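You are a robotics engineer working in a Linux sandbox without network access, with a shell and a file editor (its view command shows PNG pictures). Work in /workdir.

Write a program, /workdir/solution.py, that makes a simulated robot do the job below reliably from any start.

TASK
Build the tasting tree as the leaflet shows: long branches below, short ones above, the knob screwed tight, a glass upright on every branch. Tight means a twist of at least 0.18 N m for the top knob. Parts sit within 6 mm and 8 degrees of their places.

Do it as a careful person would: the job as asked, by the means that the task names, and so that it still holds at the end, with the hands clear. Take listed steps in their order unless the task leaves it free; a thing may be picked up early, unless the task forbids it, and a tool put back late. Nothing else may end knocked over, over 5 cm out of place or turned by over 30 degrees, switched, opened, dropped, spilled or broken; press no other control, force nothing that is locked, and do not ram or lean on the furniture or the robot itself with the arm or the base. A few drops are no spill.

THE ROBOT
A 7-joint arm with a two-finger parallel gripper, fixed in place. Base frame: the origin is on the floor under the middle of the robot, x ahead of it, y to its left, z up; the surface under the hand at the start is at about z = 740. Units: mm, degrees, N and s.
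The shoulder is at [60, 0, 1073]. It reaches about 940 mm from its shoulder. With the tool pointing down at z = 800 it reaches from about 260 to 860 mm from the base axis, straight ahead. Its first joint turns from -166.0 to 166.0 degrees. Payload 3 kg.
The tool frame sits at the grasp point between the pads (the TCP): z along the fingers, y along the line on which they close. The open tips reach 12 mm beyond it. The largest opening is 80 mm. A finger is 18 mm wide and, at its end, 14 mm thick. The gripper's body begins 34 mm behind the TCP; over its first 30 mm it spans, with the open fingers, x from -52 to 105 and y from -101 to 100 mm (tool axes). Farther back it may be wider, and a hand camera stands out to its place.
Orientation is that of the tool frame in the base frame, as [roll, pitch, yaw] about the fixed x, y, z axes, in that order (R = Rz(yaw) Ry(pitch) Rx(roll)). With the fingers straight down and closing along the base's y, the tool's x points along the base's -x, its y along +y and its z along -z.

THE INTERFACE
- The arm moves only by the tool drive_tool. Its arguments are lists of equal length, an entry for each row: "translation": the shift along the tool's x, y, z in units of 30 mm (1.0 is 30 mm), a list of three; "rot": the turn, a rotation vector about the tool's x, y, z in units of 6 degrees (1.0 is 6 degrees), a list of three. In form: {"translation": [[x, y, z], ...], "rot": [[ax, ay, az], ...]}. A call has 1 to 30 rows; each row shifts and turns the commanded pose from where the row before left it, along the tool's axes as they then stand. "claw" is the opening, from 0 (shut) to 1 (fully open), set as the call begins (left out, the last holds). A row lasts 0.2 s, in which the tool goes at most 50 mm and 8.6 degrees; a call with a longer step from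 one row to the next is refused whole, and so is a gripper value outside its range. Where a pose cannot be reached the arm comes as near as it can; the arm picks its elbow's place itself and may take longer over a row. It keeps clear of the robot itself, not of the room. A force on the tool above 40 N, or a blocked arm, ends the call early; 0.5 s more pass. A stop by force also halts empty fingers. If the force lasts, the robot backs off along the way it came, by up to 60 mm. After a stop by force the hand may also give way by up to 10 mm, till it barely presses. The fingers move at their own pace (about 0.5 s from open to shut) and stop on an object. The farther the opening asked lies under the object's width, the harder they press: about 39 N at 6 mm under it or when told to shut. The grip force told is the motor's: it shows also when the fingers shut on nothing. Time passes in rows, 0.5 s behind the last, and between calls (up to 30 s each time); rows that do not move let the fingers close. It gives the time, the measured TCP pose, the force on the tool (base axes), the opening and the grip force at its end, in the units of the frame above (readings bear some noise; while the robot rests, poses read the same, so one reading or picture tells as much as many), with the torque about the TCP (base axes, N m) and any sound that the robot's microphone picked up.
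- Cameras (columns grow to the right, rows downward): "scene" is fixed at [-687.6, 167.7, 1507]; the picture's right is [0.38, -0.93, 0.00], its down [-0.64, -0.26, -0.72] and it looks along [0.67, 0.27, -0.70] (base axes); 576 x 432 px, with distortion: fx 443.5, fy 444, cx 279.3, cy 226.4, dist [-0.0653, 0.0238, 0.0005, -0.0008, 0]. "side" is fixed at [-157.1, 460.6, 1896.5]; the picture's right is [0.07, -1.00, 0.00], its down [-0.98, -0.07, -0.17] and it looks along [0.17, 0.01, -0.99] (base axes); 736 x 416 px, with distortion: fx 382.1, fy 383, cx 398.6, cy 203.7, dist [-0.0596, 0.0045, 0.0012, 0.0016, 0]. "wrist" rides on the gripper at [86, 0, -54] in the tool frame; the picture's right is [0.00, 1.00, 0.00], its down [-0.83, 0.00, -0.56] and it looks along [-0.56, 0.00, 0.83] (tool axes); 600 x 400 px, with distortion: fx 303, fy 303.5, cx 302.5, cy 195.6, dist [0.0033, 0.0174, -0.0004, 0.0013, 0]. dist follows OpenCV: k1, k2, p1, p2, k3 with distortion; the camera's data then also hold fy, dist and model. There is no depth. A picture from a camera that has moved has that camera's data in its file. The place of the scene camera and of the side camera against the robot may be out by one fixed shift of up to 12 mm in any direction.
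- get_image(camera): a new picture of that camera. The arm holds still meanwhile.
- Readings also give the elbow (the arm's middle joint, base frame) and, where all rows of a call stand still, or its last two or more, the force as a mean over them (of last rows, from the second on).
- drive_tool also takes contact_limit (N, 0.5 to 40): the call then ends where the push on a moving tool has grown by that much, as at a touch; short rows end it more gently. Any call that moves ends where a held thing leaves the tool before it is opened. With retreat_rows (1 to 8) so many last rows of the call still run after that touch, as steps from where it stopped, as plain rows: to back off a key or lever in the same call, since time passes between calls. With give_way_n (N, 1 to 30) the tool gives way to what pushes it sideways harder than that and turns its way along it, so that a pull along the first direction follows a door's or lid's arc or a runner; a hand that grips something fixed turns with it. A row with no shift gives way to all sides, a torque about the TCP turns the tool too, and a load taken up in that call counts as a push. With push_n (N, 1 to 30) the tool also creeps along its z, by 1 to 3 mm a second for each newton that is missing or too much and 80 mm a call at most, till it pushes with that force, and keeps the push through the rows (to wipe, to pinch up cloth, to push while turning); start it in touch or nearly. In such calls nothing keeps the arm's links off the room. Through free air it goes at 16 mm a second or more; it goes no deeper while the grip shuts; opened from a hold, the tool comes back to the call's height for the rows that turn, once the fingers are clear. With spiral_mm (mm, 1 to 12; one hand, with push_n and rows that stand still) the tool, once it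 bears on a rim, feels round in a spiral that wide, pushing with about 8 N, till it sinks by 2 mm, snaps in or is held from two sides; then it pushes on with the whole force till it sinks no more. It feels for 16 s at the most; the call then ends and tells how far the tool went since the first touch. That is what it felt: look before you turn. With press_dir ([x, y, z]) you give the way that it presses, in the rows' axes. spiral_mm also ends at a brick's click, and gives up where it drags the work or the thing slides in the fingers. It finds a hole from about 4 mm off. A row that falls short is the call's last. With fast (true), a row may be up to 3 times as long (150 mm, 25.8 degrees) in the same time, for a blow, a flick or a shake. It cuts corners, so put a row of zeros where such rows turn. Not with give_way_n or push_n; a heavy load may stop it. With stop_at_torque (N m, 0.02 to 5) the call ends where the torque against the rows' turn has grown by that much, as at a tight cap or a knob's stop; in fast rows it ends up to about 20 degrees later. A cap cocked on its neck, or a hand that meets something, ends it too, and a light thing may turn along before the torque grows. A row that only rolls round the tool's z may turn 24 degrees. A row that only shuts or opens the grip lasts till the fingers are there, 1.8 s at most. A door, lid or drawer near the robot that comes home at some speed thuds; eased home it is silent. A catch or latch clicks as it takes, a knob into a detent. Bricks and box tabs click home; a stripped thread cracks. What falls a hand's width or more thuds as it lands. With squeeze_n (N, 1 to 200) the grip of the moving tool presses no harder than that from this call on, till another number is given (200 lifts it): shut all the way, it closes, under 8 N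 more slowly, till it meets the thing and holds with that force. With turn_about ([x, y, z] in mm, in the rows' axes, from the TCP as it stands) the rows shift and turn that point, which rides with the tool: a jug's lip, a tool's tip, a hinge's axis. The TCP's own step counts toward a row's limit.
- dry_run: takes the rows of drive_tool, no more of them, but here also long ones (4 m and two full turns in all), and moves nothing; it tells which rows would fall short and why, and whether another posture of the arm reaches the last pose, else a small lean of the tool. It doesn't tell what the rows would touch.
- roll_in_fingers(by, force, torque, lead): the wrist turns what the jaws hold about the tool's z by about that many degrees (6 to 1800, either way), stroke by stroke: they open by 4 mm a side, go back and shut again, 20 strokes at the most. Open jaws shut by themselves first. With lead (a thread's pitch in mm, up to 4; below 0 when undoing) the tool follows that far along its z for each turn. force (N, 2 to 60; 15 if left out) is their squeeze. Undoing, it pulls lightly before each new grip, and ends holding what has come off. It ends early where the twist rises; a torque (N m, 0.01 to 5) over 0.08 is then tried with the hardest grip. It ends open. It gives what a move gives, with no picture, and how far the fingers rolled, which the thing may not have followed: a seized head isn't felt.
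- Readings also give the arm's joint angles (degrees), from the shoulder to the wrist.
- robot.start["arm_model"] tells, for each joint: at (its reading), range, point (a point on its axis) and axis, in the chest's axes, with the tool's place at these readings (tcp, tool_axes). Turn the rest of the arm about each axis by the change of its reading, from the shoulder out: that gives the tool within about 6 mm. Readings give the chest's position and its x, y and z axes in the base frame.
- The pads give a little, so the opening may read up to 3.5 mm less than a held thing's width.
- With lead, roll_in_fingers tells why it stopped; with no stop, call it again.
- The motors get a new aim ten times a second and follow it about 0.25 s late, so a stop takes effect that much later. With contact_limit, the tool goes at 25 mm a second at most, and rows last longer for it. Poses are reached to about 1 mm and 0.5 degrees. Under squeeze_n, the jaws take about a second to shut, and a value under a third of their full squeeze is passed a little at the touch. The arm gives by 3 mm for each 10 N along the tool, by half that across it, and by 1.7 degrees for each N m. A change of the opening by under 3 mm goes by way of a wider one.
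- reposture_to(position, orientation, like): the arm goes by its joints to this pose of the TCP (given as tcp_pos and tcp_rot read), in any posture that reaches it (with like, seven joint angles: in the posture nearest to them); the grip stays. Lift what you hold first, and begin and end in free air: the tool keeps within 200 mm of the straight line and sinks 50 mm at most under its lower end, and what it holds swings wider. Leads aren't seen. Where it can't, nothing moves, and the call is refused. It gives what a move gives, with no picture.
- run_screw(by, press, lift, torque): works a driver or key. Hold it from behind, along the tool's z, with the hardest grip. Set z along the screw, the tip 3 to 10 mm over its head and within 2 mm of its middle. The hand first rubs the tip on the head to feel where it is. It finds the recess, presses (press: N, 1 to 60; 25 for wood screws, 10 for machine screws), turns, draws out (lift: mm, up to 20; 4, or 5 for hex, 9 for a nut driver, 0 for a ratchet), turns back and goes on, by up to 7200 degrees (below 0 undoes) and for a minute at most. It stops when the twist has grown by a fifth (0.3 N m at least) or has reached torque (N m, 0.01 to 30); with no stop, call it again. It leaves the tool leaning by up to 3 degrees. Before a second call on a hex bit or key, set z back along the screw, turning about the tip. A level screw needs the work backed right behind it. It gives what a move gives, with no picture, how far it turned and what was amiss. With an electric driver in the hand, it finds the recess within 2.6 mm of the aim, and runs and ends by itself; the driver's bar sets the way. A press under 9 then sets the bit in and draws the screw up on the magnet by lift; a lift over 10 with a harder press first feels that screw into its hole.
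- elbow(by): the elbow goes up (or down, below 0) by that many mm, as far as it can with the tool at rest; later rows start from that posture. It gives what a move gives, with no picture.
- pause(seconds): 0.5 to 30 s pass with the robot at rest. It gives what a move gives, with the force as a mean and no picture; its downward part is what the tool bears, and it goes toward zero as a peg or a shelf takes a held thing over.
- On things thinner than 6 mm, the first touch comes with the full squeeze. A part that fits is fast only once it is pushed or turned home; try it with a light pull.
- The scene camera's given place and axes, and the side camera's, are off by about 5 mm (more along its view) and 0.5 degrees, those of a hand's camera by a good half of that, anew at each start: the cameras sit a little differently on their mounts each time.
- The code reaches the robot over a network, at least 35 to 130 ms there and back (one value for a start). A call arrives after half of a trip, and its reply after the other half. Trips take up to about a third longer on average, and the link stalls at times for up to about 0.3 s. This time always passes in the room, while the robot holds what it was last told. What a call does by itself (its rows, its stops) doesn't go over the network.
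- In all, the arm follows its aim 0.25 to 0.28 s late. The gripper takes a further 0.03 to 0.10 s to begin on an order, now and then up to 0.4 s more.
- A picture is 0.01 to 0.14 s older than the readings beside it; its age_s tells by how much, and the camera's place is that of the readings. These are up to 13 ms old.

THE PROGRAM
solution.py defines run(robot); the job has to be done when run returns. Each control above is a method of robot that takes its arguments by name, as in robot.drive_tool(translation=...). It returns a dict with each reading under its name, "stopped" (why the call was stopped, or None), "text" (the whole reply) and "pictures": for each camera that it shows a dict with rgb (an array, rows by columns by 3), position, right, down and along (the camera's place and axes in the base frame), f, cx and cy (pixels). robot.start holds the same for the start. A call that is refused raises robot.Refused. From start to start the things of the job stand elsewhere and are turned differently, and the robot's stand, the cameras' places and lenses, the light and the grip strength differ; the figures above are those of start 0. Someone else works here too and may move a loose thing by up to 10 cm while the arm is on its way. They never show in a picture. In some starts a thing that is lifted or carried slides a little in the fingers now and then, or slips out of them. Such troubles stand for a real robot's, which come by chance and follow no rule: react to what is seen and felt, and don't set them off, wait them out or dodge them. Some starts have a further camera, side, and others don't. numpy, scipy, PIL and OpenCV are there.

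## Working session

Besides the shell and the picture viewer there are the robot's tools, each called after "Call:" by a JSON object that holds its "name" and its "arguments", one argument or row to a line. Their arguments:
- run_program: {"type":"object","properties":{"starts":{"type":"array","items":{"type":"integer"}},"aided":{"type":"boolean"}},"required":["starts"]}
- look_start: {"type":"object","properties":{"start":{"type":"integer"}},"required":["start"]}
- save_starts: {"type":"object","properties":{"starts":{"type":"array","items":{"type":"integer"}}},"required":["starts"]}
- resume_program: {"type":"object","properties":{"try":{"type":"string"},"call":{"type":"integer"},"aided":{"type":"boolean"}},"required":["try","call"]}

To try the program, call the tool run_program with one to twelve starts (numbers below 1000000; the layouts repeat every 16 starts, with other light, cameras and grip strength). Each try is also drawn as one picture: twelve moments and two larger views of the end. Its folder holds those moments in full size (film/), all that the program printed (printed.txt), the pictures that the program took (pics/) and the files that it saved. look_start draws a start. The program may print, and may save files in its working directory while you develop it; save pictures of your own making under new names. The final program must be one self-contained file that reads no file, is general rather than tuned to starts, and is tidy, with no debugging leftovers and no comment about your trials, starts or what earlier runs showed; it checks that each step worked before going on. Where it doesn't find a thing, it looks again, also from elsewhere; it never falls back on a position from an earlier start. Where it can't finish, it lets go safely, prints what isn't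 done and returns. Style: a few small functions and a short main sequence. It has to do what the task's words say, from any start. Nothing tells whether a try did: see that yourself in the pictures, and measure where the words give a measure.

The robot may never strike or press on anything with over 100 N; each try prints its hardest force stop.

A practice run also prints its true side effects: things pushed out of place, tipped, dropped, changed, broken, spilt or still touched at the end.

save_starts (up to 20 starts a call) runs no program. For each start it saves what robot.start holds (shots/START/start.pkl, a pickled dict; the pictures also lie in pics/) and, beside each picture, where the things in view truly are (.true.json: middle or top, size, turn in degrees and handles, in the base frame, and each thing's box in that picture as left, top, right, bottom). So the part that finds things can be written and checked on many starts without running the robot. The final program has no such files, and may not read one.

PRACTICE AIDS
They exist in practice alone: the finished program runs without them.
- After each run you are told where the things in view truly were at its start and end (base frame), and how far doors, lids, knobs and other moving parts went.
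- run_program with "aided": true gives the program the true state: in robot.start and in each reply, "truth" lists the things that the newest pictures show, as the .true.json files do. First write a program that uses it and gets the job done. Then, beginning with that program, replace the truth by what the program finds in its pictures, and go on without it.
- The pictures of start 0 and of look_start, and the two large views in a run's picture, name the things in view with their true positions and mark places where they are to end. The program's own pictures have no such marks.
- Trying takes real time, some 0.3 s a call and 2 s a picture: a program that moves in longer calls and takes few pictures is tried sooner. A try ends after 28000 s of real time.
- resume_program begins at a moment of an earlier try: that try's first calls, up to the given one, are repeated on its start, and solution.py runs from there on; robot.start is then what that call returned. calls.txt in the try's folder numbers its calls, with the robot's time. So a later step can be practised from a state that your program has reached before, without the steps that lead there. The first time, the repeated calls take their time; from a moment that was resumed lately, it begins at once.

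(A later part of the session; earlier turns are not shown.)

Call:
{"name": "run_program", "arguments": {
  "starts": [4]
}}

```text
start 4: the program ran to its end; ended at 13 s after 189 calls; force stops 0; side effects: none; picture: runs/026_start4/film.png
truly, at the start (base frame, mm): tree foot middle [191.0, 512.0, 827.0], turned -179.0 degrees; trunk sleeve middle [55.0, 425.0, 775.0], turned -85.0 degrees; upper hub middle [331.0, 389.0, 752.0], turned 179.0 degrees; long branch middle [-260.0, 418.0, 755.0], turned 13.0 degrees; tasting glass middle [383.0, 564.0, 774.0], turned 139.0 degrees; long branch middle [-274.0, 512.0, 755.0], turned 172.0 degrees; tasting glass middle [514.0, 552.0, 774.0], turned -35.0 degrees; long branch middle [-355.0, 664.0, 755.0], turned 112.0 degrees; tasting glass middle [554.0, 738.0, 774.0], turned -82.0 degrees; long branch middle [-253.0, 668.0, 755.0], turned -74.0 degrees; tasting glass middle [-13.0, 735.0, 774.0], turned 10.0 degrees; short branch middle [-71.0, 411.0, 755.0], turned 171.0 degrees; tasting glass middle [462.0, 686.0, 774.0], turned -101.0 degrees; short branch middle [-20.0, 562.0, 755.0], turned -94.0 degrees; tasting glass middle [410.0, 463.0, 774.0], turned 158.0 degrees; short branch middle [-120.0, 507.0, 755.0], turned 156.0 degrees
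truly, at the end (base frame, mm): tree foot middle [191.0, 512.0, 827.0], turned -179.0 degrees; trunk sleeve middle [55.0, 425.0, 775.0], turned -85.0 degrees; upper hub middle [331.0, 389.0, 752.0], turned 179.0 degrees; long branch middle [-260.0, 418.0, 755.0], turned 13.0 degrees; tasting glass middle [383.0, 564.0, 774.0], turned 139.0 degrees; long branch middle [-274.0, 512.0, 755.0], turned 172.0 degrees; tasting glass middle [514.0, 552.0, 774.0], turned -35.0 degrees; long branch middle [-355.0, 664.0, 755.0], turned 112.0 degrees; tasting glass middle [554.0, 738.0, 774.0], turned -82.0 degrees; long branch middle [-253.0, 668.0, 755.0], turned -74.0 degrees; tasting glass middle [-13.0, 735.0, 774.0], turned 10.0 degrees; short branch middle [-71.0, 411.0, 755.0], turned 171.0 degrees; tasting glass middle [462.0, 686.0, 774.0], turned -101.0 degrees; short branch middle [-20.0, 562.0, 755.0], turned -94.0 degrees; tasting glass middle [410.0, 463.0, 774.0], turned 158.0 degrees; short branch middle [-120.0, 507.0, 755.0], turned 156.0 degrees
50 400 1000 -140 -135 -130 -125 215 220 225 230 235
50 470 1000 -140 -135 -130 -125 215 220 225 230 235
50 540 1000 -140 -135 -130 -125 215 220 225 230 235
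50 620 1000 -140 -135 -130 -125 215 220 225 230 235
50 700 1000 -140 -135 -130 -125 215 220 225 230 235
50 470 820 -140 -135 -130 -125 215 220 225 230 235
50 620 820 -140 -135 -130 -125 215 220 225 230 235
85 400 1000 -140 -135 -130 -125 215 220 225 230 235
85 470 1000 . -135 -130 -125 215 220 225 230 .
85 540 1000 -140 -135 -130 -125 215 220 225 230 235
85 620 1000 -140 -135 -130 -125 215 220 225 230 235
85 700 1000 -140 -135 -130 -125 215 220 225 230 235
85 470 820 -140 -135 -130 -125 215 220 225 230 235
85 620 820 -140 -135 -130 -125 215 220 225 230 235
110 400 1000 . . . . 215 220 225 230 235
110 470 1000 . . . . 215 220 . . .
110 540 1000 . . . . 215 220 225 230 235
110 620 1000 . . . . 215 220 225 230 235
110 700 1000 . . -130 -125 215 220 225 230 235
110 470 820 . . . . 215 220 225 230 235
110 620 820 . . . -125 215 220 225 230 235
```

```bash
cd /workdir && ls && wc -l src/* && cat mk.sh && nproc
```

```text
__pycache__
dev.py
dev2.py
devlog.py
devtail.py
e1.py
e2.py
e3.py
geo.py
h1.py
last.sh
lib.py
m1.py
m2.py
m3.py
meas.py
mk.sh
mont.py
par1.pkl
par2.pkl
pics
reach.py
runs
shots
shots.sh
showlog.py
sim.py
simlib.py
simrun.py
simsrc
slip.py
solution.py
src
src_old1
start0
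t.py
t2.py
times.py
v
x.py
  287 src/a_geometry.py
  172 src/b_vision.py
  175 src/b_vision2.py
  115 src/c_arm.py
  131 src/d_plan.py
  222 src/e_cell.py
  122 src/f_choose.py
  240 src/g_steps.py
   85 src/h_main.py
 1549 total
#!/bin/bash
# builds solution.py from the sources: "final" strips the development lines; otherwise the dev tail and experiment files are added
cd /workdir; python - "$@" <<'P'
import glob,sys
parts=[open(f).read().rstrip('\n') for f in sorted(glob.glob('src/[a-y]_*.py'))]
if sys.argv[1:]==['final']: parts=['\n'.join(l for l in p.split('\n') if not l.endswith('#dev')) for p in parts]
else: parts+=[open(f).read() for f in ['devtail.py']+sys.argv[1:]]
open('solution.py','w').write('\n\n\n'.join(parts)+'\n')
P
python -m py_compile solution.py
2
```

```bash
cd /workdir && cat src/a_geometry.py src/c_arm.py
```

```text
"""Builds the tasting tree in the leaflet's order, guided by the wrist camera.

Lengths are in mm, angles in degrees, and poses are 4 x 4 matrices in the base frame.
"""
import collections
import functools
import itertools
from typing import NamedTuple

import cv2
import numpy as np
from scipy.spatial import ConvexHull, Delaunay, KDTree
from scipy.spatial.transform import Rotation

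TABLE_Z = 740.0
SHOULDER = np.array([60.0, 0.0])
SHOULDER_Z = 1073.0
CAMERA_AT = np.array([86.0, 0.0, -54.0])
CAMERA_LOOKS = np.array([-0.56, 0.0, 0.83])


class Trouble(Exception):
    """A step did not work out."""


# ---------------------------------------------------------------- poses

def shift(x=0.0, y=0.0, z=0.0, rx=0.0, ry=0.0, rz=0.0):
    """The pose of a shift and a rotation vector."""
    pose = np.eye(4)
    pose[:3, :3] = cv2.Rodrigues(np.radians([float(rx), ry, rz]))[0]
    pose[:3, 3] = x, y, z
    return pose


def inverse(pose):
    return np.linalg.inv(pose)


def apply(pose, points):
    return np.asarray(points, float) @ pose[:3, :3].T + pose[:3, 3]


def turn_of(pose):
    return Rotation.from_matrix(pose[:3, :3]).as_rotvec(degrees=True)


def bearing(vector):
    return np.degrees(np.arctan2(vector[1], vector[0]))


def wrap(angle, low=-180.0, period=360.0):
    return (angle - low) % period + low


def tilt_of(pose):
    return np.degrees(np.arccos(np.clip(pose[2, 2], -1, 1)))


def distance(a, b):
    return np.linalg.norm(a[:3, 3] - b[:3, 3])


def raised(pose, by):
    return shift(z=by) @ pose


def at_height(pose, z):
    return raised(pose, z - pose[2, 3])


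def backed(hand, by):
    return hand @ shift(z=-by)


def hand_at(point, heading, lean=0.0):
    """Fingers down, the camera facing along `heading`; `lean` tips the hand to the camera's side."""
    return shift(*point, rz=heading) @ shift(ry=180.0 - lean)


def looking_at(point, heading, lean, away):
    """The hand's pose that puts a point in the middle of the wrist camera's picture."""
    return hand_at(point, heading, lean) @ shift(*-(CAMERA_AT + away * CAMERA_LOOKS))


# ---------------------------------------------------------------- shapes

def line(a, b, step, least=3):
    """Points between two ends, with their direction."""
    length = np.linalg.norm(b - a)
    count = max(least, int(length / step))
    along = (np.arange(count) + 0.7) / (count + 0.4)
    return np.hstack([a + np.outer(along, b - a), np.tile((b - a) / length, (count, 1))])


def circle(x, radius, z):
    """Points round a level circle, with their direction."""
    a = np.linspace(0, 2 * np.pi, int(np.clip(2.4 * radius, 16, 96)), endpoint=False)
    return np.c_[x + radius * np.cos(a), radius * np.sin(a), z + 0 * a, -np.sin(a), np.cos(a), 0 * a]


def square(half, frame):
    corners = apply(frame, [[half, half, 0], [-half, half, 0], [-half, -half, 0], [half, -half, 0]])
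    return np.vstack([line(corners[i - 1], corners[i], 2.0) for i in range(4)])


def crossed(enter, leave):
    """Whether rays that enter and leave a solid at these shares of their length pass through it."""
    return (leave > np.maximum(enter, 0) + 1e-6) & (enter < 1)


class Box:
    def __init__(self, xs, ys, zs, **turn):
        low, high = np.sort(np.array([xs, ys, zs], float), axis=1).T
        self.half = (high - low) / 2
        self.frame = shift(**turn) @ shift(*(high + low) / 2)
        self.into = inverse(self.frame)
        self.corners = apply(self.frame, np.array(list(itertools.product((-1, 1), repeat=3))) * self.half)

    def edges(self):
        return np.vstack([line(self.corners[i], self.corners[i | bit], 3.0)
                          for i in range(8) for bit in (1, 2, 4) if not i & bit])

    def contour(self, eye):
        return np.empty((0, 6))

    def cloud(self):
        ticks = [np.linspace(-half, half, int(half / 4.5) + 2) for half in self.half]
        return apply(self.frame, list(itertools.product(*ticks)))

    def hides(self, points, eye, slack):
        start = apply(self.into, points)
        ray = apply(self.into, eye) - start + 1e-9
        a, b = (-self.half - slack - start) / ray, (self.half + slack - start) / ray
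        return crossed(np.minimum(a, b).max(1), np.maximum(a, b).min(1))

    def gap(self, points):
        outside = np.abs(apply(self.into, points)) - self.half
        return np.linalg.norm(np.maximum(outside, 0), axis=1) + np.minimum(outside.max(1), 0)


class Round:
    """An upright cylinder or cone about a point of the x axis."""

    def __init__(self, radius, z0, z1, top=None, x=0.0):
        self.x, self.r0, self.r1, self.z0, self.z1 = x, radius, top or radius, z0, z1

    def edges(self):
        return np.vstack([circle(self.x, self.r0, self.z0), circle(self.x, self.r1, self.z1)])

    def contour(self, eye):
        to_eye = eye[:2] - [self.x, 0]
        radius = self.r0 + (self.r1 - self.r0) * (eye[2] - self.z0) / (self.z1 - self.z0)
        if radius >= np.linalg.norm(to_eye):
            return np.empty((0, 6))
        spread = np.degrees(np.arccos(radius / np.linalg.norm(to_eye)))
        sides = [shift(self.x, rz=bearing(to_eye) + side * spread) for side in (-1, 1)]
        return np.vstack([line(*apply(side, [[self.r0, 0, self.z0], [self.r1, 0, self.z1]]), 3.0)
                          for side in sides])

    def cloud(self):
        levels = np.linspace(0, 1, int((self.z1 - self.z0) / 12) + 2)
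        wall = [circle(self.x, self.r0 + t * (self.r1 - self.r0), self.z0 + t * (self.z1 - self.z0))
                for t in levels]
        lid = [circle(self.x, r, self.z1) for r in np.arange(self.r1 - 14, 0, -14)]
        return np.vstack(wall + lid)[::2, :3]

    def hides(self, points, eye, slack):
        start, ray = points - [self.x, 0, 0], eye - points + 1e-9
        radius = np.clip(self.r0 + (self.r1 - self.r0) * (points[:, 2] - self.z0) / (self.z1 - self.z0),
                         self.r0, self.r1) if slack < 0 else self.r1
        a, b = (ray[:, :2] ** 2).sum(1), (start[:, :2] * ray[:, :2]).sum(1)
        root = np.sqrt(np.maximum(b * b - a * ((start[:, :2] ** 2).sum(1) - (radius + slack) ** 2), 0))
        low, high = (self.z0 - slack - start[:, 2]) / ray[:, 2], (self.z1 + slack - start[:, 2]) / ray[:, 2]
        return crossed(np.maximum((-b - root) / a, np.minimum(low, high)),
                       np.minimum((root - b) / a, np.maximum(low, high)))

    def gap(self, points):
        radial = np.hypot(points[:, 0] - self.x, points[:, 1]) - self.r1
        axial = np.maximum(self.z0 - points[:, 2], points[:, 2] - self.z1)
        return np.hypot(np.maximum(radial, 0), np.maximum(axial, 0)) + np.minimum(np.maximum(radial, axial), 0)


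class Shape:
    """Solids, with marks (further edges that show on them) and bulk (further space to keep out of)."""

    def __init__(self, solids, marks=(), bulk=()):
        self.solids, self.marks, self.bulk = solids, list(marks), list(bulk)

    def edges(self):
        return np.vstack([solid.edges() for solid in self.solids] + self.marks)

    def cloud(self):
        return np.vstack([solid.cloud() for solid in self.solids + self.bulk])

    def hides(self, points, eye, slack):
        return np.any([solid.hides(points, eye, slack) for solid in self.solids], axis=0)

    def outline(self, eye):
        """The edges in sight from a point of the shape's own frame."""
        edges = np.vstack([self.edges] + [solid.contour(eye) for solid in self.solids])
        return edges[~self.hides(edges[:, :3], eye, -0.25)]

    def gap(self, points):
        return np.min([solid.gap(points) for solid in self.solids], axis=0)


class Placed:
    """A shape at a pose, as one solid of a larger shape."""

    def __init__(self, shape, pose):
        self.shape, self.pose, self.into = shape, pose, inverse(pose)

    def edges(self):
        return np.empty((0, 6))

    def contour(self, eye):
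        edges = self.shape.outline(apply(self.into, eye))
        return np.hstack([apply(self.pose, edges[:, :3]), edges[:, 3:] @ self.pose[:3, :3].T])

    def cloud(self):
        return apply(self.pose, self.shape.cloud)

    def hides(self, points, eye, slack):
        return self.shape.hides(apply(self.into, points), apply(self.into, eye), slack)

    def gap(self, points):
        return self.shape.gap(apply(self.into, points))


SOCKET_RADIUS = 21.0
LOWER_HUB_TOP, UPPER_HUB_TOP, STUD_TOP = 69.0, 163.0, 174.0
PEG, DISH_FLOOR = 19.0, 3.0
DISH_AT = {"long branch": 84.0, "short branch": 55.0}


def sockets(z):
    return [square(4.1, shift(rz=90 * k) @ shift(SOCKET_RADIUS, 0, z)) for k in range(4)]


def branch(dish):
    """The origin is under the peg, and x points to the dish."""
    end, wide = dish - 24.9, (-3.9, 3.9)
    return Shape([Round(24.7, 0, 12.3, x=dish), Box((-3.7, end), wide, (19, 30)),
                  Box(wide, wide, (0, 19)), Box((end - 7.6, end), wide, (0, 19))], [circle(dish, 22.2, 12.3)])


SHAPES = {
    "foot": Shape([Round(74.8, 0, 14.2), Round(29.6, 45, LOWER_HUB_TOP), Round(2.7, UPPER_HUB_TOP, STUD_TOP),
                   Box((-3.65, 3.65), (-3.65, 3.65), (LOWER_HUB_TOP, UPPER_HUB_TOP), rz=45)],
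                  sockets(LOWER_HUB_TOP)),
    "long branch": branch(DISH_AT["long branch"]),
    "short branch": branch(DISH_AT["short branch"]),
    "sleeve": Shape([Round(11.9, 0, 70)], [circle(0, 7.0, 70)]),
    "hub": Shape([Round(29.6, 0, 24)], sockets(24) + [square(4.1, shift(z=24))]),
    "knob": Shape([Round(11.0, 0, 16.8), Round(13.8, 16.8, 33.5)], bulk=[Round(1, 33.5, 40)]),
    "glass": Shape([Round(19.2, 0, 68.2, top=26.1)]),
    "leaflet": Shape([Box((0, 297), (-210, 210), (-1, 1), ry=-60)],
                     bulk=[Box((0, 302), (-215, 215), (-5, 5), ry=-60)]),
}


def fingers(opening, shut=80.0):
    """The fingers at an opening, or the space that they sweep from there till they are shut on something."""
    return [Box(xs, (side * (min(opening, shut) / 2 + inner), side * (opening / 2 + outer)), zs) for side in (-1, 1)
            for xs, inner, outer, zs in (((-9, 9), 0, 15, (-8, 12)), ((-10.5, 10.5), 3, 27, (-34, -8)))]


class Part:
    def __init__(self, kind, pose, shape=None):
        self.kind, self.pose, self.shape = kind, pose, shape or SHAPES[kind]
        self.score, self.parked, self.fallen = 0.0, 0, False

    def copy(self, change=np.eye(4)):
        return Part(self.kind, self.pose @ change, self.shape)

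    @property
    def at(self):
        return self.pose[:3, 3]

    @property
    def cloud(self):
        return apply(self.pose, self.shape.cloud)


# ---------------------------------------------------------------- the arm

def rows_between(poses):
    steps = [inverse(a) @ b for a, b in zip(poses, poses[1:])]
    return {"translation": [(step[:3, 3] / 30).tolist() for step in steps],
            "rot": [(turn_of(step) / 6).tolist() for step in steps]}


def in_rows(poses):
    """The poses after the first, with more between them wherever a step is too long for a row."""
    rows = []
    for a, b in zip(poses, poses[1:]):
        step = np.r_[(inverse(a) @ b)[:3, 3], turn_of(inverse(a) @ b)]
        count = 1 + int(max(np.linalg.norm(step[:3]) / 49, np.linalg.norm(step[3:]) / 8.5))
        rows += [a @ shift(*step * k / count) for k in range(1, count + 1)]
    return rows


def heading_of(hand):
    return bearing(hand[:3, 1]) - 90


def azimuth(pose):
    return bearing(pose[:2, 3] - SHOULDER)


def radius_of(pose):
    return np.linalg.norm(pose[:2, 3] - SHOULDER)


def wrist_turn(hand):
    """The hand's heading against the direction from the shoulder, in the range that the wrist has."""
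    return wrap(heading_of(hand) - azimuth(hand), -120)


def glide(start, end, step, wrist=0.0, ease=True):
    """Poses on an arc round the shoulder, the wrist turning by about `wrist`."""
    swing = wrap(azimuth(end) - azimuth(start))
    spin = swing + wrist + wrap(heading_of(end) - heading_of(start) - swing - wrist)
    tip = turn_of(inverse(start) @ shift(rz=-spin) @ end)
    radii, heights = np.array([radius_of(start), radius_of(end)]), np.array([start[2, 3], end[2, 3]])
    length = np.linalg.norm([np.radians(swing) * radii.max(), np.ptp(radii), np.ptp(heights)])
    pace = np.ones(int(np.ceil(max(length / step, np.hypot(spin, np.linalg.norm(tip)) / 7.5, 1))))
    if ease and len(pace) > 1:
        pace = np.r_[0.3, 0.7, pace[1:], 0.7, 0.3]
    poses = []
    for t in np.cumsum(pace) / pace.sum():
        pose = shift(rz=spin * t) @ start @ shift(0, 0, 0, *tip * t)
        pose[:3, 3] = apply(shift(*SHOULDER, rz=azimuth(start) + swing * t),
                            [radii @ [1 - t, t], 0, heights @ [1 - t, t]])
        poses.append(pose)
    return poses


class Arm:
    """Moves the hand to poses, keeping an estimate of the pose that the motors aim at."""

    def __init__(self, robot):
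        self.robot = robot
        self.reply = robot.start
        self.aim = self.pose

    @property
    def pose(self):
        pose = shift(*self.reply["tcp_pos"])
        pose[:3, :3] = Rotation.from_euler("xyz", self.reply["tcp_rot"], degrees=True).as_matrix()
        return pose

    @property
    def opening(self):
        return self.reply["gripper_width"]

    @property
    def force(self):
        return np.array(self.reply.get("mean force", self.reply["wrist_force"]), float)

    @property
    def wrist(self):
        """The wrist's turn as it stands, which may lie a little outside its usual range."""
        return wrap(wrist_turn(self.aim), 15 - self.reply["joint angles"][6] - 180)

    def note(self, reply, trust=1.0):
        """Takes in a reply; `trust` is how far the aim's estimate follows the measured pose."""
        self.reply = reply
        error = inverse(self.aim) @ self.pose
        if reply["stopped"] or np.linalg.norm(error[:3, 3]) > 8:
            trust = 1.0
        self.aim = self.aim @ shift(*trust * error[:3, 3], *trust * turn_of(error))

    def follow(self, poses, trust=0.6, **options):
        """Runs through the poses; tells whether the hand got to the last without a stop."""
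        while poses:
            poses = in_rows([self.aim] + poses)
            count = -(-len(poses) // ((len(poses) + 29) // 30))
            part, poses = poses[:count], poses[count:]
            reply = self.robot.drive_tool(**rows_between([self.aim] + part), **options)
            self.aim = part[-1]
            self.note(reply, trust)
            if reply["stopped"] or distance(self.pose, part[-1]) > 12:
                return False
        return True

    def move(self, goal, step=40.0, still=0, **options):
        return self.follow(glide(self.aim, goal, step, ease=step > 10) + [goal] * still, **options)

    def rest(self, rows=3, trust=0.0, **options):
        return self.follow([self.aim] * rows, trust, **options)

    def can_pass(self, goals):
        """Whether the arm reaches these poses one after the other."""
        poses, turn = [self.aim], self.wrist
        for goal in goals:
            way = glide(poses[-1], goal, 40.0, wrist_turn(goal) - turn, ease=False)
            poses, turn = poses + way[::-1][::6][::-1], wrist_turn(goal)
        return "would fall short" not in self.robot.dry_run(**rows_between(poses))
```

```bash
cd /workdir && cat src/d_plan.py src/f_choose.py
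```

```text
# ---------------------------------------------------------------- room for the hand

PALM = [Box((-24, 24), (-102, 102), (-34, -60)), Box((-32, 32), (-104, 104), (-60, -125)),
        Box((-53, -24), (-17, 17), (-36, -80)), Box((74, 106), (-15, 15), (-45, -84)),
        Box((24, 80), (-7, 7), (-62, -100)), Box((-45, 45), (-45, 45), (-100, -270)),
        Box((-30, 30), (-92, 92), (-105, -165))]
FOREARM = Box((-55, 390), (-85, 85), (-52, 52))
UPPER_ARM_LENGTH, FOREARM_LENGTH = 326.6, 392.8
HOVER, LEAST_GAP = 60.0, 2.0
LOW_TOP, HIGH_TOP = TABLE_Z + 150, TABLE_Z + 295


def forearm_of(hand):
    """The forearm's frame, from the wrist towards the elbow, and the reach that the arm has to spare."""
    shoulder, back = np.r_[SHOULDER, SHOULDER_Z], apply(hand, [0, 0, -210])
    inward = np.cross(hand[:3, 2], np.cross(shoulder - back, hand[:3, 2]))
    wrist = back + 88 * inward / np.linalg.norm(inward)
    span = np.linalg.norm(shoulder - wrist)
    bend = np.arccos(min((span ** 2 + FOREARM_LENGTH ** 2 - UPPER_ARM_LENGTH ** 2) / (2 * span * FOREARM_LENGTH), 1))
    rise = np.degrees(bend + np.arcsin((shoulder - wrist)[2] / span))
    frame = shift(*wrist, rz=bearing(shoulder - wrist)) @ shift(ry=-rise)
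    return frame, UPPER_ARM_LENGTH + FOREARM_LENGTH - span


def within_reach(hand):
    """The pose, drawn in towards the shoulder if the arm would be stretched."""
    while forearm_of(hand)[1] < 8:
        hand = shift(*(SHOULDER - hand[:2, 3]) / 200) @ hand
    return hand


class Room:
    """The free space that some parts leave for the wide open hand, or for the hand as it grips a kind of part."""

    def __init__(self, parts, kind=None):
        pads = fingers(HANDLING[kind].opening, HANDLING[kind].width) if kind else fingers(80)
        self.cloud = np.vstack([part.cloud for part in parts])
        self.hand = Shape(PALM + pads)
        self.corners, self.tips = (np.vstack([solid.corners for solid in some]) for some in (PALM, pads))

    def gap(self, hand):
        local = apply(inverse(hand), self.cloud)
        near = local[(np.abs(local[:, :2]).max(1) < 135) & (local[:, 2] < 45)]
        high = self.cloud[self.cloud[:, 2] > hand[2, 3] + 40]
        return min(self.hand.gap(near).min(initial=30), apply(hand, self.corners)[:, 2].min() - TABLE_Z,
                   FOREARM.gap(apply(inverse(forearm_of(hand)[0]), high)).min(initial=99) - 5)

    def gap_round(self, kind, pose):
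        local = apply(inverse(pose), self.cloud)
        return SHAPES[kind].gap(local[np.abs(local).max(1) < 140]).min(initial=30)

    def gap_over(self, kind, pose):
        """The least gap round a part that is lifted straight up from a pose."""
        return min(self.gap_round(kind, raised(pose, height)) for height in range(10, 200, 12))

    def cost(self, hand, top=LOW_TOP):
        """How awkward a pose is, with the way back from it and the way up to a height; infinite if it cannot be."""
        spare, gap = min(forearm_of(pose)[1] for pose in (hand, backed(hand, HOVER), at_height(hand, top))), 30
        if spare < 0 or apply(hand, self.tips)[:, 2].min() < TABLE_Z or abs(hand[2, 1]) > 0.6:
            return np.inf
        hover = backed(hand, HOVER)
        for pose in [hand, backed(hand, 25), hover] + [raised(hand, by) for by in (25, 70, 125)] + [raised(hover, 55)]:
            gap = min(gap, self.gap(pose))
            if gap < LEAST_GAP:
                return np.inf
        turn = abs(wrist_turn(hand) - 60)
        return (0.25 * max(14 - gap, 0) ** 2 + turn / 40 + max(turn - 150, 0) / 3 + max(30 - spare, 0) / 3
                + 20 * abs(hand[2, 1]))


# ---------------------------------------------------------------- the leaflet's steps

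class Handling(NamedTuple):
    grips: list      # hand poses in the part's frame, the best first
    turns: range     # the turns about its upright that leave the part the same
    width: float     # between the pads
    opening: float   # of the fingers on their way to and from the part
    squeeze: float   # N
    entry: float     # how high over its seat the part first meets the tree
    stop: float = 0  # how high over its seat the hand's way down ends
    pace: float = 38  # mm a row, while it is carried


def grips(point, headings, leans=(0, 10, -12, 20, -24, 30, -36, -48, -60)):
    return [hand_at(point, heading, lean) for lean in leans for heading in headings]


ANY_TURN = range(0, 360, 15)
HANDLING = {
    "foot": Handling(grips((0, 0, 150), [45]), range(0, 360, 90), 7.3, 30, 200, 0),
    "long branch": Handling(grips((45, 0, 24), (180, 0)), range(1), 8, 28, 200, 19),
    "short branch": Handling(grips((22, 0, 26), (180, 0)), range(1), 8, 28, 200, 19),
    "sleeve": Handling(grips((0, 0, 64), [0]), ANY_TURN, 23, 46, 200, 105, 15, 25),
    "hub": Handling(grips((0, 0, 16), range(0, 90, 15)), range(0, 360, 90), 59, 80, 200, 35),
    "knob": Handling(grips((0, 0, 24), [0]), ANY_TURN, 27, 50, 200, 11, 6.5, 25),
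    "glass": Handling(grips((0, 0, 60), [0]), ANY_TURN, 51, 70, 20, 10),
}
LYING_GRIPS = {kind: grips(point, [0], (-66, -74))
               for kind, point in (("sleeve", (6, 0, 50)), ("knob", (4.5, 0, 25)), ("glass", (2, 0, 50)))}


class Place:
    """Where a part belongs, in the foot's frame; `pose` is where it was seen once it is there."""

    def __init__(self, kind, offset, on=None):
        self.kind, self.offset, self.on, self.pose = kind, offset, on, None

    @property
    def seat(self):
        if self.on is None:
            return self.offset
        return (self.on.seat if self.on.pose is None else self.on.pose) @ self.offset


def leaflet_steps():
    """The places to be filled, step by step."""
    def branches(kind, level, on=None):
        return [Place(kind, shift(rz=90 * k) @ shift(SOCKET_RADIUS, 0, level - PEG), on) for k in range(4)]

    def glasses(branches):
        return [Place("glass", shift(DISH_AT[on.kind], 0, DISH_FLOOR), on) for on in branches]

    hub = Place("hub", shift(z=UPPER_HUB_TOP - 24, rz=45))
    long, short = branches("long branch", LOWER_HUB_TOP), branches("short branch", 24, hub)
    return [long, [Place("sleeve", shift(z=LOWER_HUB_TOP))], [hub], [Place("knob", shift(z=UPPER_HUB_TOP))],
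            short, glasses(long), glasses(short)]


def tree_shape(members):
    """The foot with parts on it, given as kinds with poses."""
    return Shape([Placed(SHAPES[kind], pose) for kind, pose in [("foot", np.eye(4))] + members])
# ---------------------------------------------------------------- choosing how to move a part

class Plan(NamedTuple):
    grip: np.ndarray   # the hand in the part's frame
    pick: np.ndarray   # the part's pose, in the like turn that goes with the grip
    index: int         # of the seat
    turn: np.ndarray   # of the part on that seat


def ranked(room, kind, poses, grip, top=LOW_TOP):
    """Costs, indices and turns of the poses at which a part can be held in a grip, the best first."""
    options = [(room.cost(pose @ turn @ grip, top), index, turn)
               for index, pose in enumerate(poses) for turn in yaws(HANDLING[kind].turns)]
    return sorted((option for option in options if option[0] < np.inf), key=lambda option: option[0])


def lies(part):
    return part.kind in ROUND and tilt_of(part.pose) > 45


def grips_for(part):
    return LYING_GRIPS[part.kind] if lies(part) else HANDLING[part.kind].grips


def mounting_grips(part):
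    """On the tree a branch needs the camera outside."""
    return [grip for grip in grips_for(part) if not (part.kind in DISH_AT and grip[0, 0] < 0)]


def make_plan(cell, part, seats, grips, loose):
    """The easiest way to bring a part to one of some seats that avoids the loose parts given."""
    room, options = Room([cell.leaflet, cell.tree] + loose, part.kind), []
    taken = [bool(loose) and Room(loose).gap_round(part.kind, seat) < 5 for seat in seats]
    for rank, grip in enumerate(grips):
        picks = ranked(room, part.kind, [part.pose], grip)
        puts = picks and [put for put in ranked(room, part.kind, seats, grip, HIGH_TOP) if not taken[put[1]]]
        if puts:
            options.append((picks[0][0] + puts[0][0] + 3 * rank / len(grips), grip, picks, puts))
        if len(options) > 2 and min(option[0] for option in options) < 4:
            break
    for _, grip, picks, puts in sorted(options, key=lambda option: option[0])[:5]:
        for _, _, turn in picks[::2][:3]:
            hand = part.pose @ turn @ grip
            fetch = [backed(hand, HOVER), hand, at_height(hand, LOW_TOP)]
            if cell.arm.can_pass(fetch):
                for _, index, seated in puts[:4]:
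                    goal = seats[index] @ seated @ grip
                    if cell.arm.can_pass([fetch[-1], at_height(goal, HIGH_TOP), goal, backed(goal, HOVER)]):
                        return Plan(grip, part.pose @ turn, index, seated)
                break
    return None


def blockers(part, plan, seat, loose):
    """The loose parts that are in the way of a plan."""
    rooms = [(other, Room([other], part.kind)) for other in loose]
    return [other for other, room in rooms if room.gap_round(part.kind, seat) < 5
            or room.cost(plan.pick @ plan.grip) + room.cost(seat @ plan.turn @ plan.grip) == np.inf]


def crowded_out(cell, part):
    """Whether the growing tree would come too near a loose part, or leave no way to grip it."""
    if np.linalg.norm((part.at - cell.tree.at)[:2]) > 300:
        return False
    places = list(itertools.chain(*cell.steps))
    before = itertools.takewhile(lambda place: place.kind != part.kind, places)
    whole, then = (Part("foot", cell.tree.pose, tree_shape([(place.kind, place.seat) for place in some]))
                   for some in (places, before))
    room = Room([cell.leaflet, then], part.kind)
    if Room([whole]).gap_round(part.kind, part.pose) < 6 or room.gap_over(part.kind, part.pose) < 6:
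        return True
    return not any(room.cost(part.pose @ turn @ grip) < 35
                   for grip in mounting_grips(part) for turn in yaws(HANDLING[part.kind].turns))


def hemmed_in(cell, pose):
    """Whether the leaflet or the arm's reach would keep the hand from some place of a tree at this pose."""
    members = []
    for step in cell.steps:
        kind = step[0].kind
        room = Room([cell.leaflet, Part("foot", pose, tree_shape(members))], kind)
        hands = [turn @ grip for grip in mounting_grips(Part(kind, pose)) for turn in yaws(HANDLING[kind].turns)
                 if grip[2, 2] < -0.85]
        for place in step:
            seat = raised(pose @ place.seat, HANDLING[kind].stop)
            if Room([cell.leaflet]).gap_over(kind, seat) < 3 or all(
                    room.cost(seat @ hand, HIGH_TOP) == np.inf for hand in hands):
                return True
        members += [(kind, place.seat) for place in step]
    return False


def way_to_room(cell):
    """The shortest straight, free shift that takes the bare foot to where the tree can be built, or None."""
    room, foot = Room(cell.besides(cell.tree)), cell.tree.pose
    for way in sorted(mesh(120, 15.0), key=np.linalg.norm):
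        if (all(room.gap_round("foot", shift(*way * t) @ foot) > 4 for t in (0.25, 0.5, 0.75, 1))
                and inset(cell, (foot[:3, 3] + way)[None, :2])[0] > 90
                and not hemmed_in(cell, shift(*way) @ foot) and not hemmed_in(cell, shift(*0.75 * way) @ foot)):
            return way
    return None


def inset(cell, spots):
    """How far inside the table's edge some spots are."""
    edges = ConvexHull(cell.table[:, :2]).equations
    return -(spots @ edges[:, :2].T + edges[:, 2]).max(1)


def free_seats(cell, part):
    """Poses on a roomy spot of the table, from which the part is easy to fetch."""
    spots = cell.table[:, :2]
    radius, angle = np.hypot(*(spots - SHOULDER).T), bearing((spots - SHOULDER).T)
    room = KDTree(np.vstack([other.cloud[:, :2] for other in cell.besides(part)])).query(spots)[0]
    merit = np.minimum(room, 120) - 0.05 * np.hypot(*(spots - part.at[:2]).T)
    merit -= np.maximum(270 - np.hypot(*(spots - cell.tree.at[:2]).T), 0)
    merit[(inset(cell, spots) < 75) | (radius < 370) | (radius > 740) | (angle > 118)] = -np.inf
    best = merit.argmax()
    if part.kind not in DISH_AT:
        return [shift(*cell.table[best])]
    middle = shift(-0.6 * DISH_AT[part.kind])
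    return [shift(*cell.table[best], rz=angle[best] + turn) @ middle for turn in range(120, 361, 30)]
```

```bash
cd /workdir && cat src/g_steps.py src/h_main.py
```

```text
# ---------------------------------------------------------------- handling parts

PITCH, TWIST = 1.25, 0.26


def check_hold(arm, kind):
    if abs(arm.opening - HANDLING[kind].width) > 4.5:
        raise Trouble("the %s is not between the fingers" % kind)


def check_grip(cell, view):
    """Takes the held part's pose in the fingers from a picture; it may have slid or swung there."""
    kind, rated = cell.held.kind, []
    check_hold(cell.arm, kind)
    shape = Shape([Placed(SHAPES[kind], inverse(cell.grip))])
    for search in (False, True):
        held = Part(kind, view.hand, shape)
        if search:
            shifts = mesh(12, 1.0, np.array([[0, 0, 1.0], view.hand[:3, 0] / 2])) - [0, 0, 9]
            scan(held, [view], [], shifts, [shift(ry=angle) for angle in range(-36, 37, 3)])
        fit(held, [view], play=(3, 0.5, 3, 0.5, 4, 1), reaches=(8, 6, 4, 3, 2))
        rated.append((support(held, [view])[0] - 0.03 * search, held.pose @ inverse(cell.grip)))
        if rated[0][0] > 0.6:
            break
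    score, pose = max(rated, key=lambda pair: pair[0])
    trace("inhand", cell.held, Part(kind, pose), [view], [])  #dev
    if score < 0.35:
        raise Trouble("the %s is not seen in the fingers" % kind)
    cell.held.pose, cell.grip = pose, inverse(pose) @ view.hand


def align(arm, goal):
    """Steps up to a pose till the hand stands there well."""
    for _ in range(3):
        if not arm.move(goal, 4.0, still=2, contact_limit=6):
            raise Trouble("the hand met something")
        if np.linalg.norm((arm.pose - goal)[:2, 3]) < 0.9:
            return


def reach_for(cell, part, grip):
    """Brings the open fingers round a part, after a look at it from close by; gives the hand's goal."""
    arm = cell.arm
    if not cell.travel(backed(part.pose @ grip, HOVER), claw=HANDLING[part.kind].opening / 80):
        raise Trouble("the %s is out of reach" % part.kind)
    if not cell.refit(part, [cell.look()]):
        raise Trouble("the %s is not where it was" % part.kind)
    goal = part.pose @ grip
    if not arm.follow(glide(arm.aim, backed(goal, 35), 5.0, ease=False)
                      + glide(backed(goal, 35), goal, 5.0, ease=False) + [goal], contact_limit=4):
        raise Trouble("the hand met something on its way to the %s" % part.kind)
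    return goal


def pick(cell, part, plan):
    arm = cell.arm
    part.pose = plan.pick
    goal = reach_for(cell, part, plan.grip)
    arm.rest(5, claw=0.0, squeeze_n=HANDLING[part.kind].squeeze)
    tell(cell, "shut", goal)  #dev
    check_hold(arm, part.kind)
    cell.loose.remove(part)
    cell.held, cell.grip, cell.origin = part, inverse(part.pose) @ arm.pose, goal
    cell.grip[:3, 3] -= cell.grip[:3, 1] * (cell.grip[:3, 1] @ (cell.grip - plan.grip)[:3, 3])
    if not arm.move(raised(arm.aim, 20), 5.0, contact_limit=8):
        cell.held = None
        raise Trouble("the %s did not come up" % part.kind)
    check_hold(arm, part.kind)


def back_off(arm):
    arm.follow(glide(arm.aim, backed(arm.aim, 20), 5.0, ease=False)
               + glide(backed(arm.aim, 20), backed(arm.aim, HOVER), 15.0))


def release(cell):
    cell.arm.rest(4, claw=HANDLING[cell.held.kind].opening / 80)
    cell.held = None
    back_off(cell.arm)


def set_down(cell, goal):
    """Stands the held part on the table, where the hand's pose for that is about known."""
    arm = cell.arm
    if not cell.travel(raised(goal, 85)):
        raise Trouble("the place for the %s is out of reach" % cell.held.kind)
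    if arm.move(raised(goal, 8), 5.0, contact_limit=4):
        arm.move(raised(goal, -8), 1.5, contact_limit=3)
    tell(cell, "set down", goal)  #dev
    release(cell)


def park(cell, part):
    """Stands a loose part on a free spot of the table; tells whether there was a way to do that."""
    seats = free_seats(cell, part)
    plan = make_plan(cell, part, seats, grips_for(part), [p for p in cell.loose if p is not part])
    if plan is None or part.parked > 1:
        return False
    print("Moving a %s to a free spot." % part.kind)
    pick(cell, part, plan)
    seat = seats[plan.index] @ plan.turn
    if part.fallen:
        check_grip(cell, cell.look_from(raised(seat @ cell.grip, 85)))
    set_down(cell, seat @ cell.grip)
    part.pose, part.fallen, part.parked = seat, False, part.parked + 1
    cell.loose.append(part)
    if not cell.refit(part, [cell.look()]):
        raise Trouble("the %s did not stay where it was put" % part.kind)
    return True


def shift_foot(cell, way):
    """Carries the bare foot by its rod, just off the table."""
    arm, foot, grip = cell.arm, cell.tree, HANDLING["foot"].grips[0]
    options = ranked(Room(cell.besides(foot), "foot"), "foot", [foot.pose], grip)
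    if not options:
        raise Trouble("the foot cannot be gripped")
    print("Moving the foot to where the tree has room.")
    start = reach_for(cell, foot, options[0][2] @ grip)
    arm.rest(5, claw=0.0, squeeze_n=200)
    check_hold(arm, "foot")
    end = shift(*way) @ start
    if arm.follow(glide(start, raised(start, 12), 2.0) + [shift(*way * t) @ raised(start, 12)
                                                          for t in np.linspace(0, 1, 20)]):
        tell(cell, "carried", end)  #dev
        arm.move(end, 1.5, still=2)
    tell(cell, "foot down", end)  #dev
    arm.rest(4, claw=HANDLING["foot"].opening / 80)
    back_off(arm)
    foot.pose = shift(*way) @ foot.pose
    cell.inspect()


def look_at_tree(cell, hand):
    """From beside the pose, where the held part hides little, checks the grip and the tree's place."""
    room = Room([cell.leaflet])
    sides = [within_reach(at_height(hand, cell.level()) @ shift(y=side)) for side in (-125, 125)]
    view = cell.look_from(min(sides, key=lambda side: room.cost(side) + distance(side, cell.arm.aim) / 100))
    check_grip(cell, view)
    known = cell.tree.pose
    if not cell.refit(cell.tree, [view], 8.0):
        raise Trouble("the tree is not where it was")
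    if distance(cell.tree.pose, known) < 2 and abs(turn_of(inverse(known) @ cell.tree.pose)[2]) < 1.5:
        cell.tree.pose = known


def push_home(cell, seat):
    """Pushes the held part down, feeling for the hole where it gets no farther; tells whether it is home."""
    arm, kind = cell.arm, cell.held.kind
    way, height, spirals = HANDLING[kind], np.inf, 0 if kind == "glass" else 2

    def way_left():
        return (arm.pose @ inverse(cell.grip) - seat)[2, 3] - way.stop

    for limit in (4, 6, 6, 6, 6, 6):
        upright = seat @ shift(ry=-0.7 * (kind in DISH_AT))
        upright[:3, 3] = (arm.aim @ inverse(cell.grip))[:3, 3]
        end = raised(upright, seat[2, 3] + way.stop - 4 - upright[2, 3])
        poses = glide(upright @ cell.grip, end @ cell.grip, 3.0 if way.entry > 50 else 1.5, ease=False)
        arm.follow(poses + poses[-1:], give_way_n=1, contact_limit=limit)
        tell(cell, "pushed", seat @ cell.grip)  #dev
        check_hold(arm, kind)
        stuck = way_left() > height - 1.5
        if way_left() < (min(4.5, (way.entry - way.stop) / 2) if stuck else 2.2):
            return True
        if stuck and not spirals:
            return False
        if stuck:
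            spirals -= 1
            arm.rest(5, 1.0, push_n=4, spiral_mm=4, press_dir=(-arm.aim[2, :3]).tolist())
            tell(cell, "spiral", seat @ cell.grip)  #dev
        height = way_left()
        if height < 2.2:
            return True
    return False


def lower(cell, seat):
    """Brings the held part down on its seat, or else up again; tells whether it is home."""
    arm, kind = cell.arm, cell.held.kind
    entry = HANDLING[kind].entry
    if not cell.travel(raised(seat @ cell.grip, max(cell.level() - (seat @ cell.grip)[2, 3], entry + 8))):
        raise Trouble("the place of the %s is out of reach" % kind)
    if not arm.move(raised(seat @ cell.grip, entry + 8), 5.0, contact_limit=5):
        raise Trouble("the %s met something over the tree" % kind)
    view = cell.look()
    check_grip(cell, view)
    print("  tree under the hand %.2f/%d" % support(cell.tree, [view], [cell.held]))  #dev
    if support(cell.tree, [view], [cell.held])[0] < 0.25:
        raise Trouble("the tree is not under the hand")
    align(arm, raised(seat @ cell.grip, entry + 4))
    if push_home(cell, seat):
        return True
    arm.move(raised(arm.aim, seat[2, 3] + entry + 8 - (arm.aim @ inverse(cell.grip))[2, 3]), 3.0)
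    return False


def mount(cell, part, place, plan):
    """Fetches a part, puts it in its place on the tree, and checks that it sits there."""
    pick(cell, part, plan)
    for _ in range(3):
        look_at_tree(cell, cell.tree.pose @ place.seat @ plan.turn @ cell.grip)
        if lower(cell, cell.tree.pose @ place.seat @ plan.turn):
            release(cell)
            if not cell.check(place, [cell.look()]):
                raise Trouble("the %s does not sit in its place" % part.kind)
            return
    raise Trouble("the %s would not go in" % part.kind)


def roll_tight(cell):
    """Starts the gripped knob on its thread, and rolls it down; tells whether it was tight twice running."""
    arm, stops = cell.arm, 0
    arm.follow([arm.aim @ shift(rz=min(7.5 * row, 60)) for row in range(1, 11)], 1.0, push_n=4, stop_at_torque=0.1)
    for _ in range(8):
        tell(cell, "roll", cell.tree.pose)  #dev
        arm.note(cell.robot.roll_in_fingers(by=1080, force=15, lead=PITCH, torque=TWIST))
        stops = stops + 1 if "torque asked" in (arm.reply["stopped"] or "") else 0
        if stops == 2:
            return True
    return False


def tighten(cell, place):
    """Screws down the knob that stands on the stud, and checks that it has gone down."""
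    arm, grip = cell.arm, HANDLING["knob"].grips[0]
    seat = raised(cell.tree.pose @ place.seat, KNOB_TRAVEL)
    options = ranked(Room([cell.leaflet], "knob"), "knob", [seat], grip)
    if not options or not cell.travel(backed(seat @ options[0][2] @ grip, 40), claw=0.6):
        raise Trouble("the knob on the tree is out of reach")
    if not cell.check(place, [cell.look()]):
        raise Trouble("the knob is not on the stud")
    align(arm, seat @ options[0][2] @ grip)
    arm.rest(5, claw=0.0, squeeze_n=200)
    check_hold(arm, "knob")
    cell.tight = roll_tight(cell)
    tell(cell, "rolled", cell.tree.pose)  #dev
    back_off(arm)
    if not (cell.check(place, [cell.look()]) and cell.tight):
        raise Trouble("the knob is not screwed down tight")
# ---------------------------------------------------------------- the job

MOST_SETBACKS = 4


def advance(cell):
    """Puts the next part on the tree, or else clears the way for it."""
    places = cell.due()
    kind = places[0].kind
    seats = [raised(cell.tree.pose @ place.seat, HANDLING[kind].stop) for place in places]
    parts = sorted((part for part in cell.loose if part.kind == kind), key=lambda p: distance(p.pose, cell.tree.pose))
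    for part in parts:
        plan = make_plan(cell, part, seats, mounting_grips(part), [p for p in cell.loose if p is not part])
        if plan:
            return mount(cell, part, places[plan.index], plan)
    for part in parts:
        plan = make_plan(cell, part, seats, mounting_grips(part), [])
        others = [p for p in cell.loose if p is not part]
        if any(park(cell, p) for p in (blockers(part, plan, seats[plan.index], others) if plan else []) + [part]):
            return
    raise Trouble("found no %s that can be brought to the tree" % kind)


def clear_hand(cell):
    """Puts back what is still in the hand, opens it, and lifts it clear."""
    arm = cell.arm
    if cell.held and arm.opening > 3:
        set_down(cell, cell.origin)
    cell.held = None
    arm.rest(3, claw=min(arm.opening + 10, 80) / 80)
    arm.follow(legs(climb(arm.aim, cell.level())))


def make_room(cell):
    """Stands up fallen parts, and moves what the tree would grow over, or the foot if the tree has no room."""
    for part in list(cell.loose):
        if part.fallen or crowded_out(cell, part):
            park(cell, part)
    if not cell.places(True) and hemmed_in(cell, cell.tree.pose):
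        way = way_to_room(cell)
        if way is not None:
            shift_foot(cell, way)
            make_room(cell)


def build(cell):
    """Looks at everything afresh, does the steps that are left, and inspects the tree."""
    clear_hand(cell)
    cell.survey()
    print([p.kind[0] for p in cell.loose])  #dev
    make_room(cell)
    while cell.due():
        save(cell)  #dev
        knob = next((place for place in cell.places(True) if place.kind == "knob"), None)
        if knob and not cell.tight:
            tighten(cell, knob)
        else:
            advance(cell)
    cell.inspect()
    if cell.due():
        raise Trouble("a glass is no longer in its place")


def give_up(cell):
    try:
        clear_hand(cell)
    except (Trouble, cell.robot.Refused) as trouble:
        print("The hand could not be cleared: %s." % trouble)
    left = collections.Counter(place.kind for place in cell.places(False))
    notes = ["%d x %s not in place" % (count, kind) for kind, count in left.items()]
    print("Not done: %s." % ("; ".join(notes + ["the knob is not tight"] * (not cell.tight)) or "the last inspection"))


def run(robot):
    robot = devlog.Rec(robot)  #dev
    cell, setbacks = Cell(robot), collections.Counter()
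    while max(setbacks.values(), default=0) < MOST_SETBACKS:
        try:
            build(cell)
            print("The tree is built, with the knob tight and a glass on every branch.")
            return
        except (Trouble, robot.Refused) as trouble:
            print("Setback: %s." % trouble)
            setbacks[len(cell.places(True))] += 1
    give_up(cell)
```

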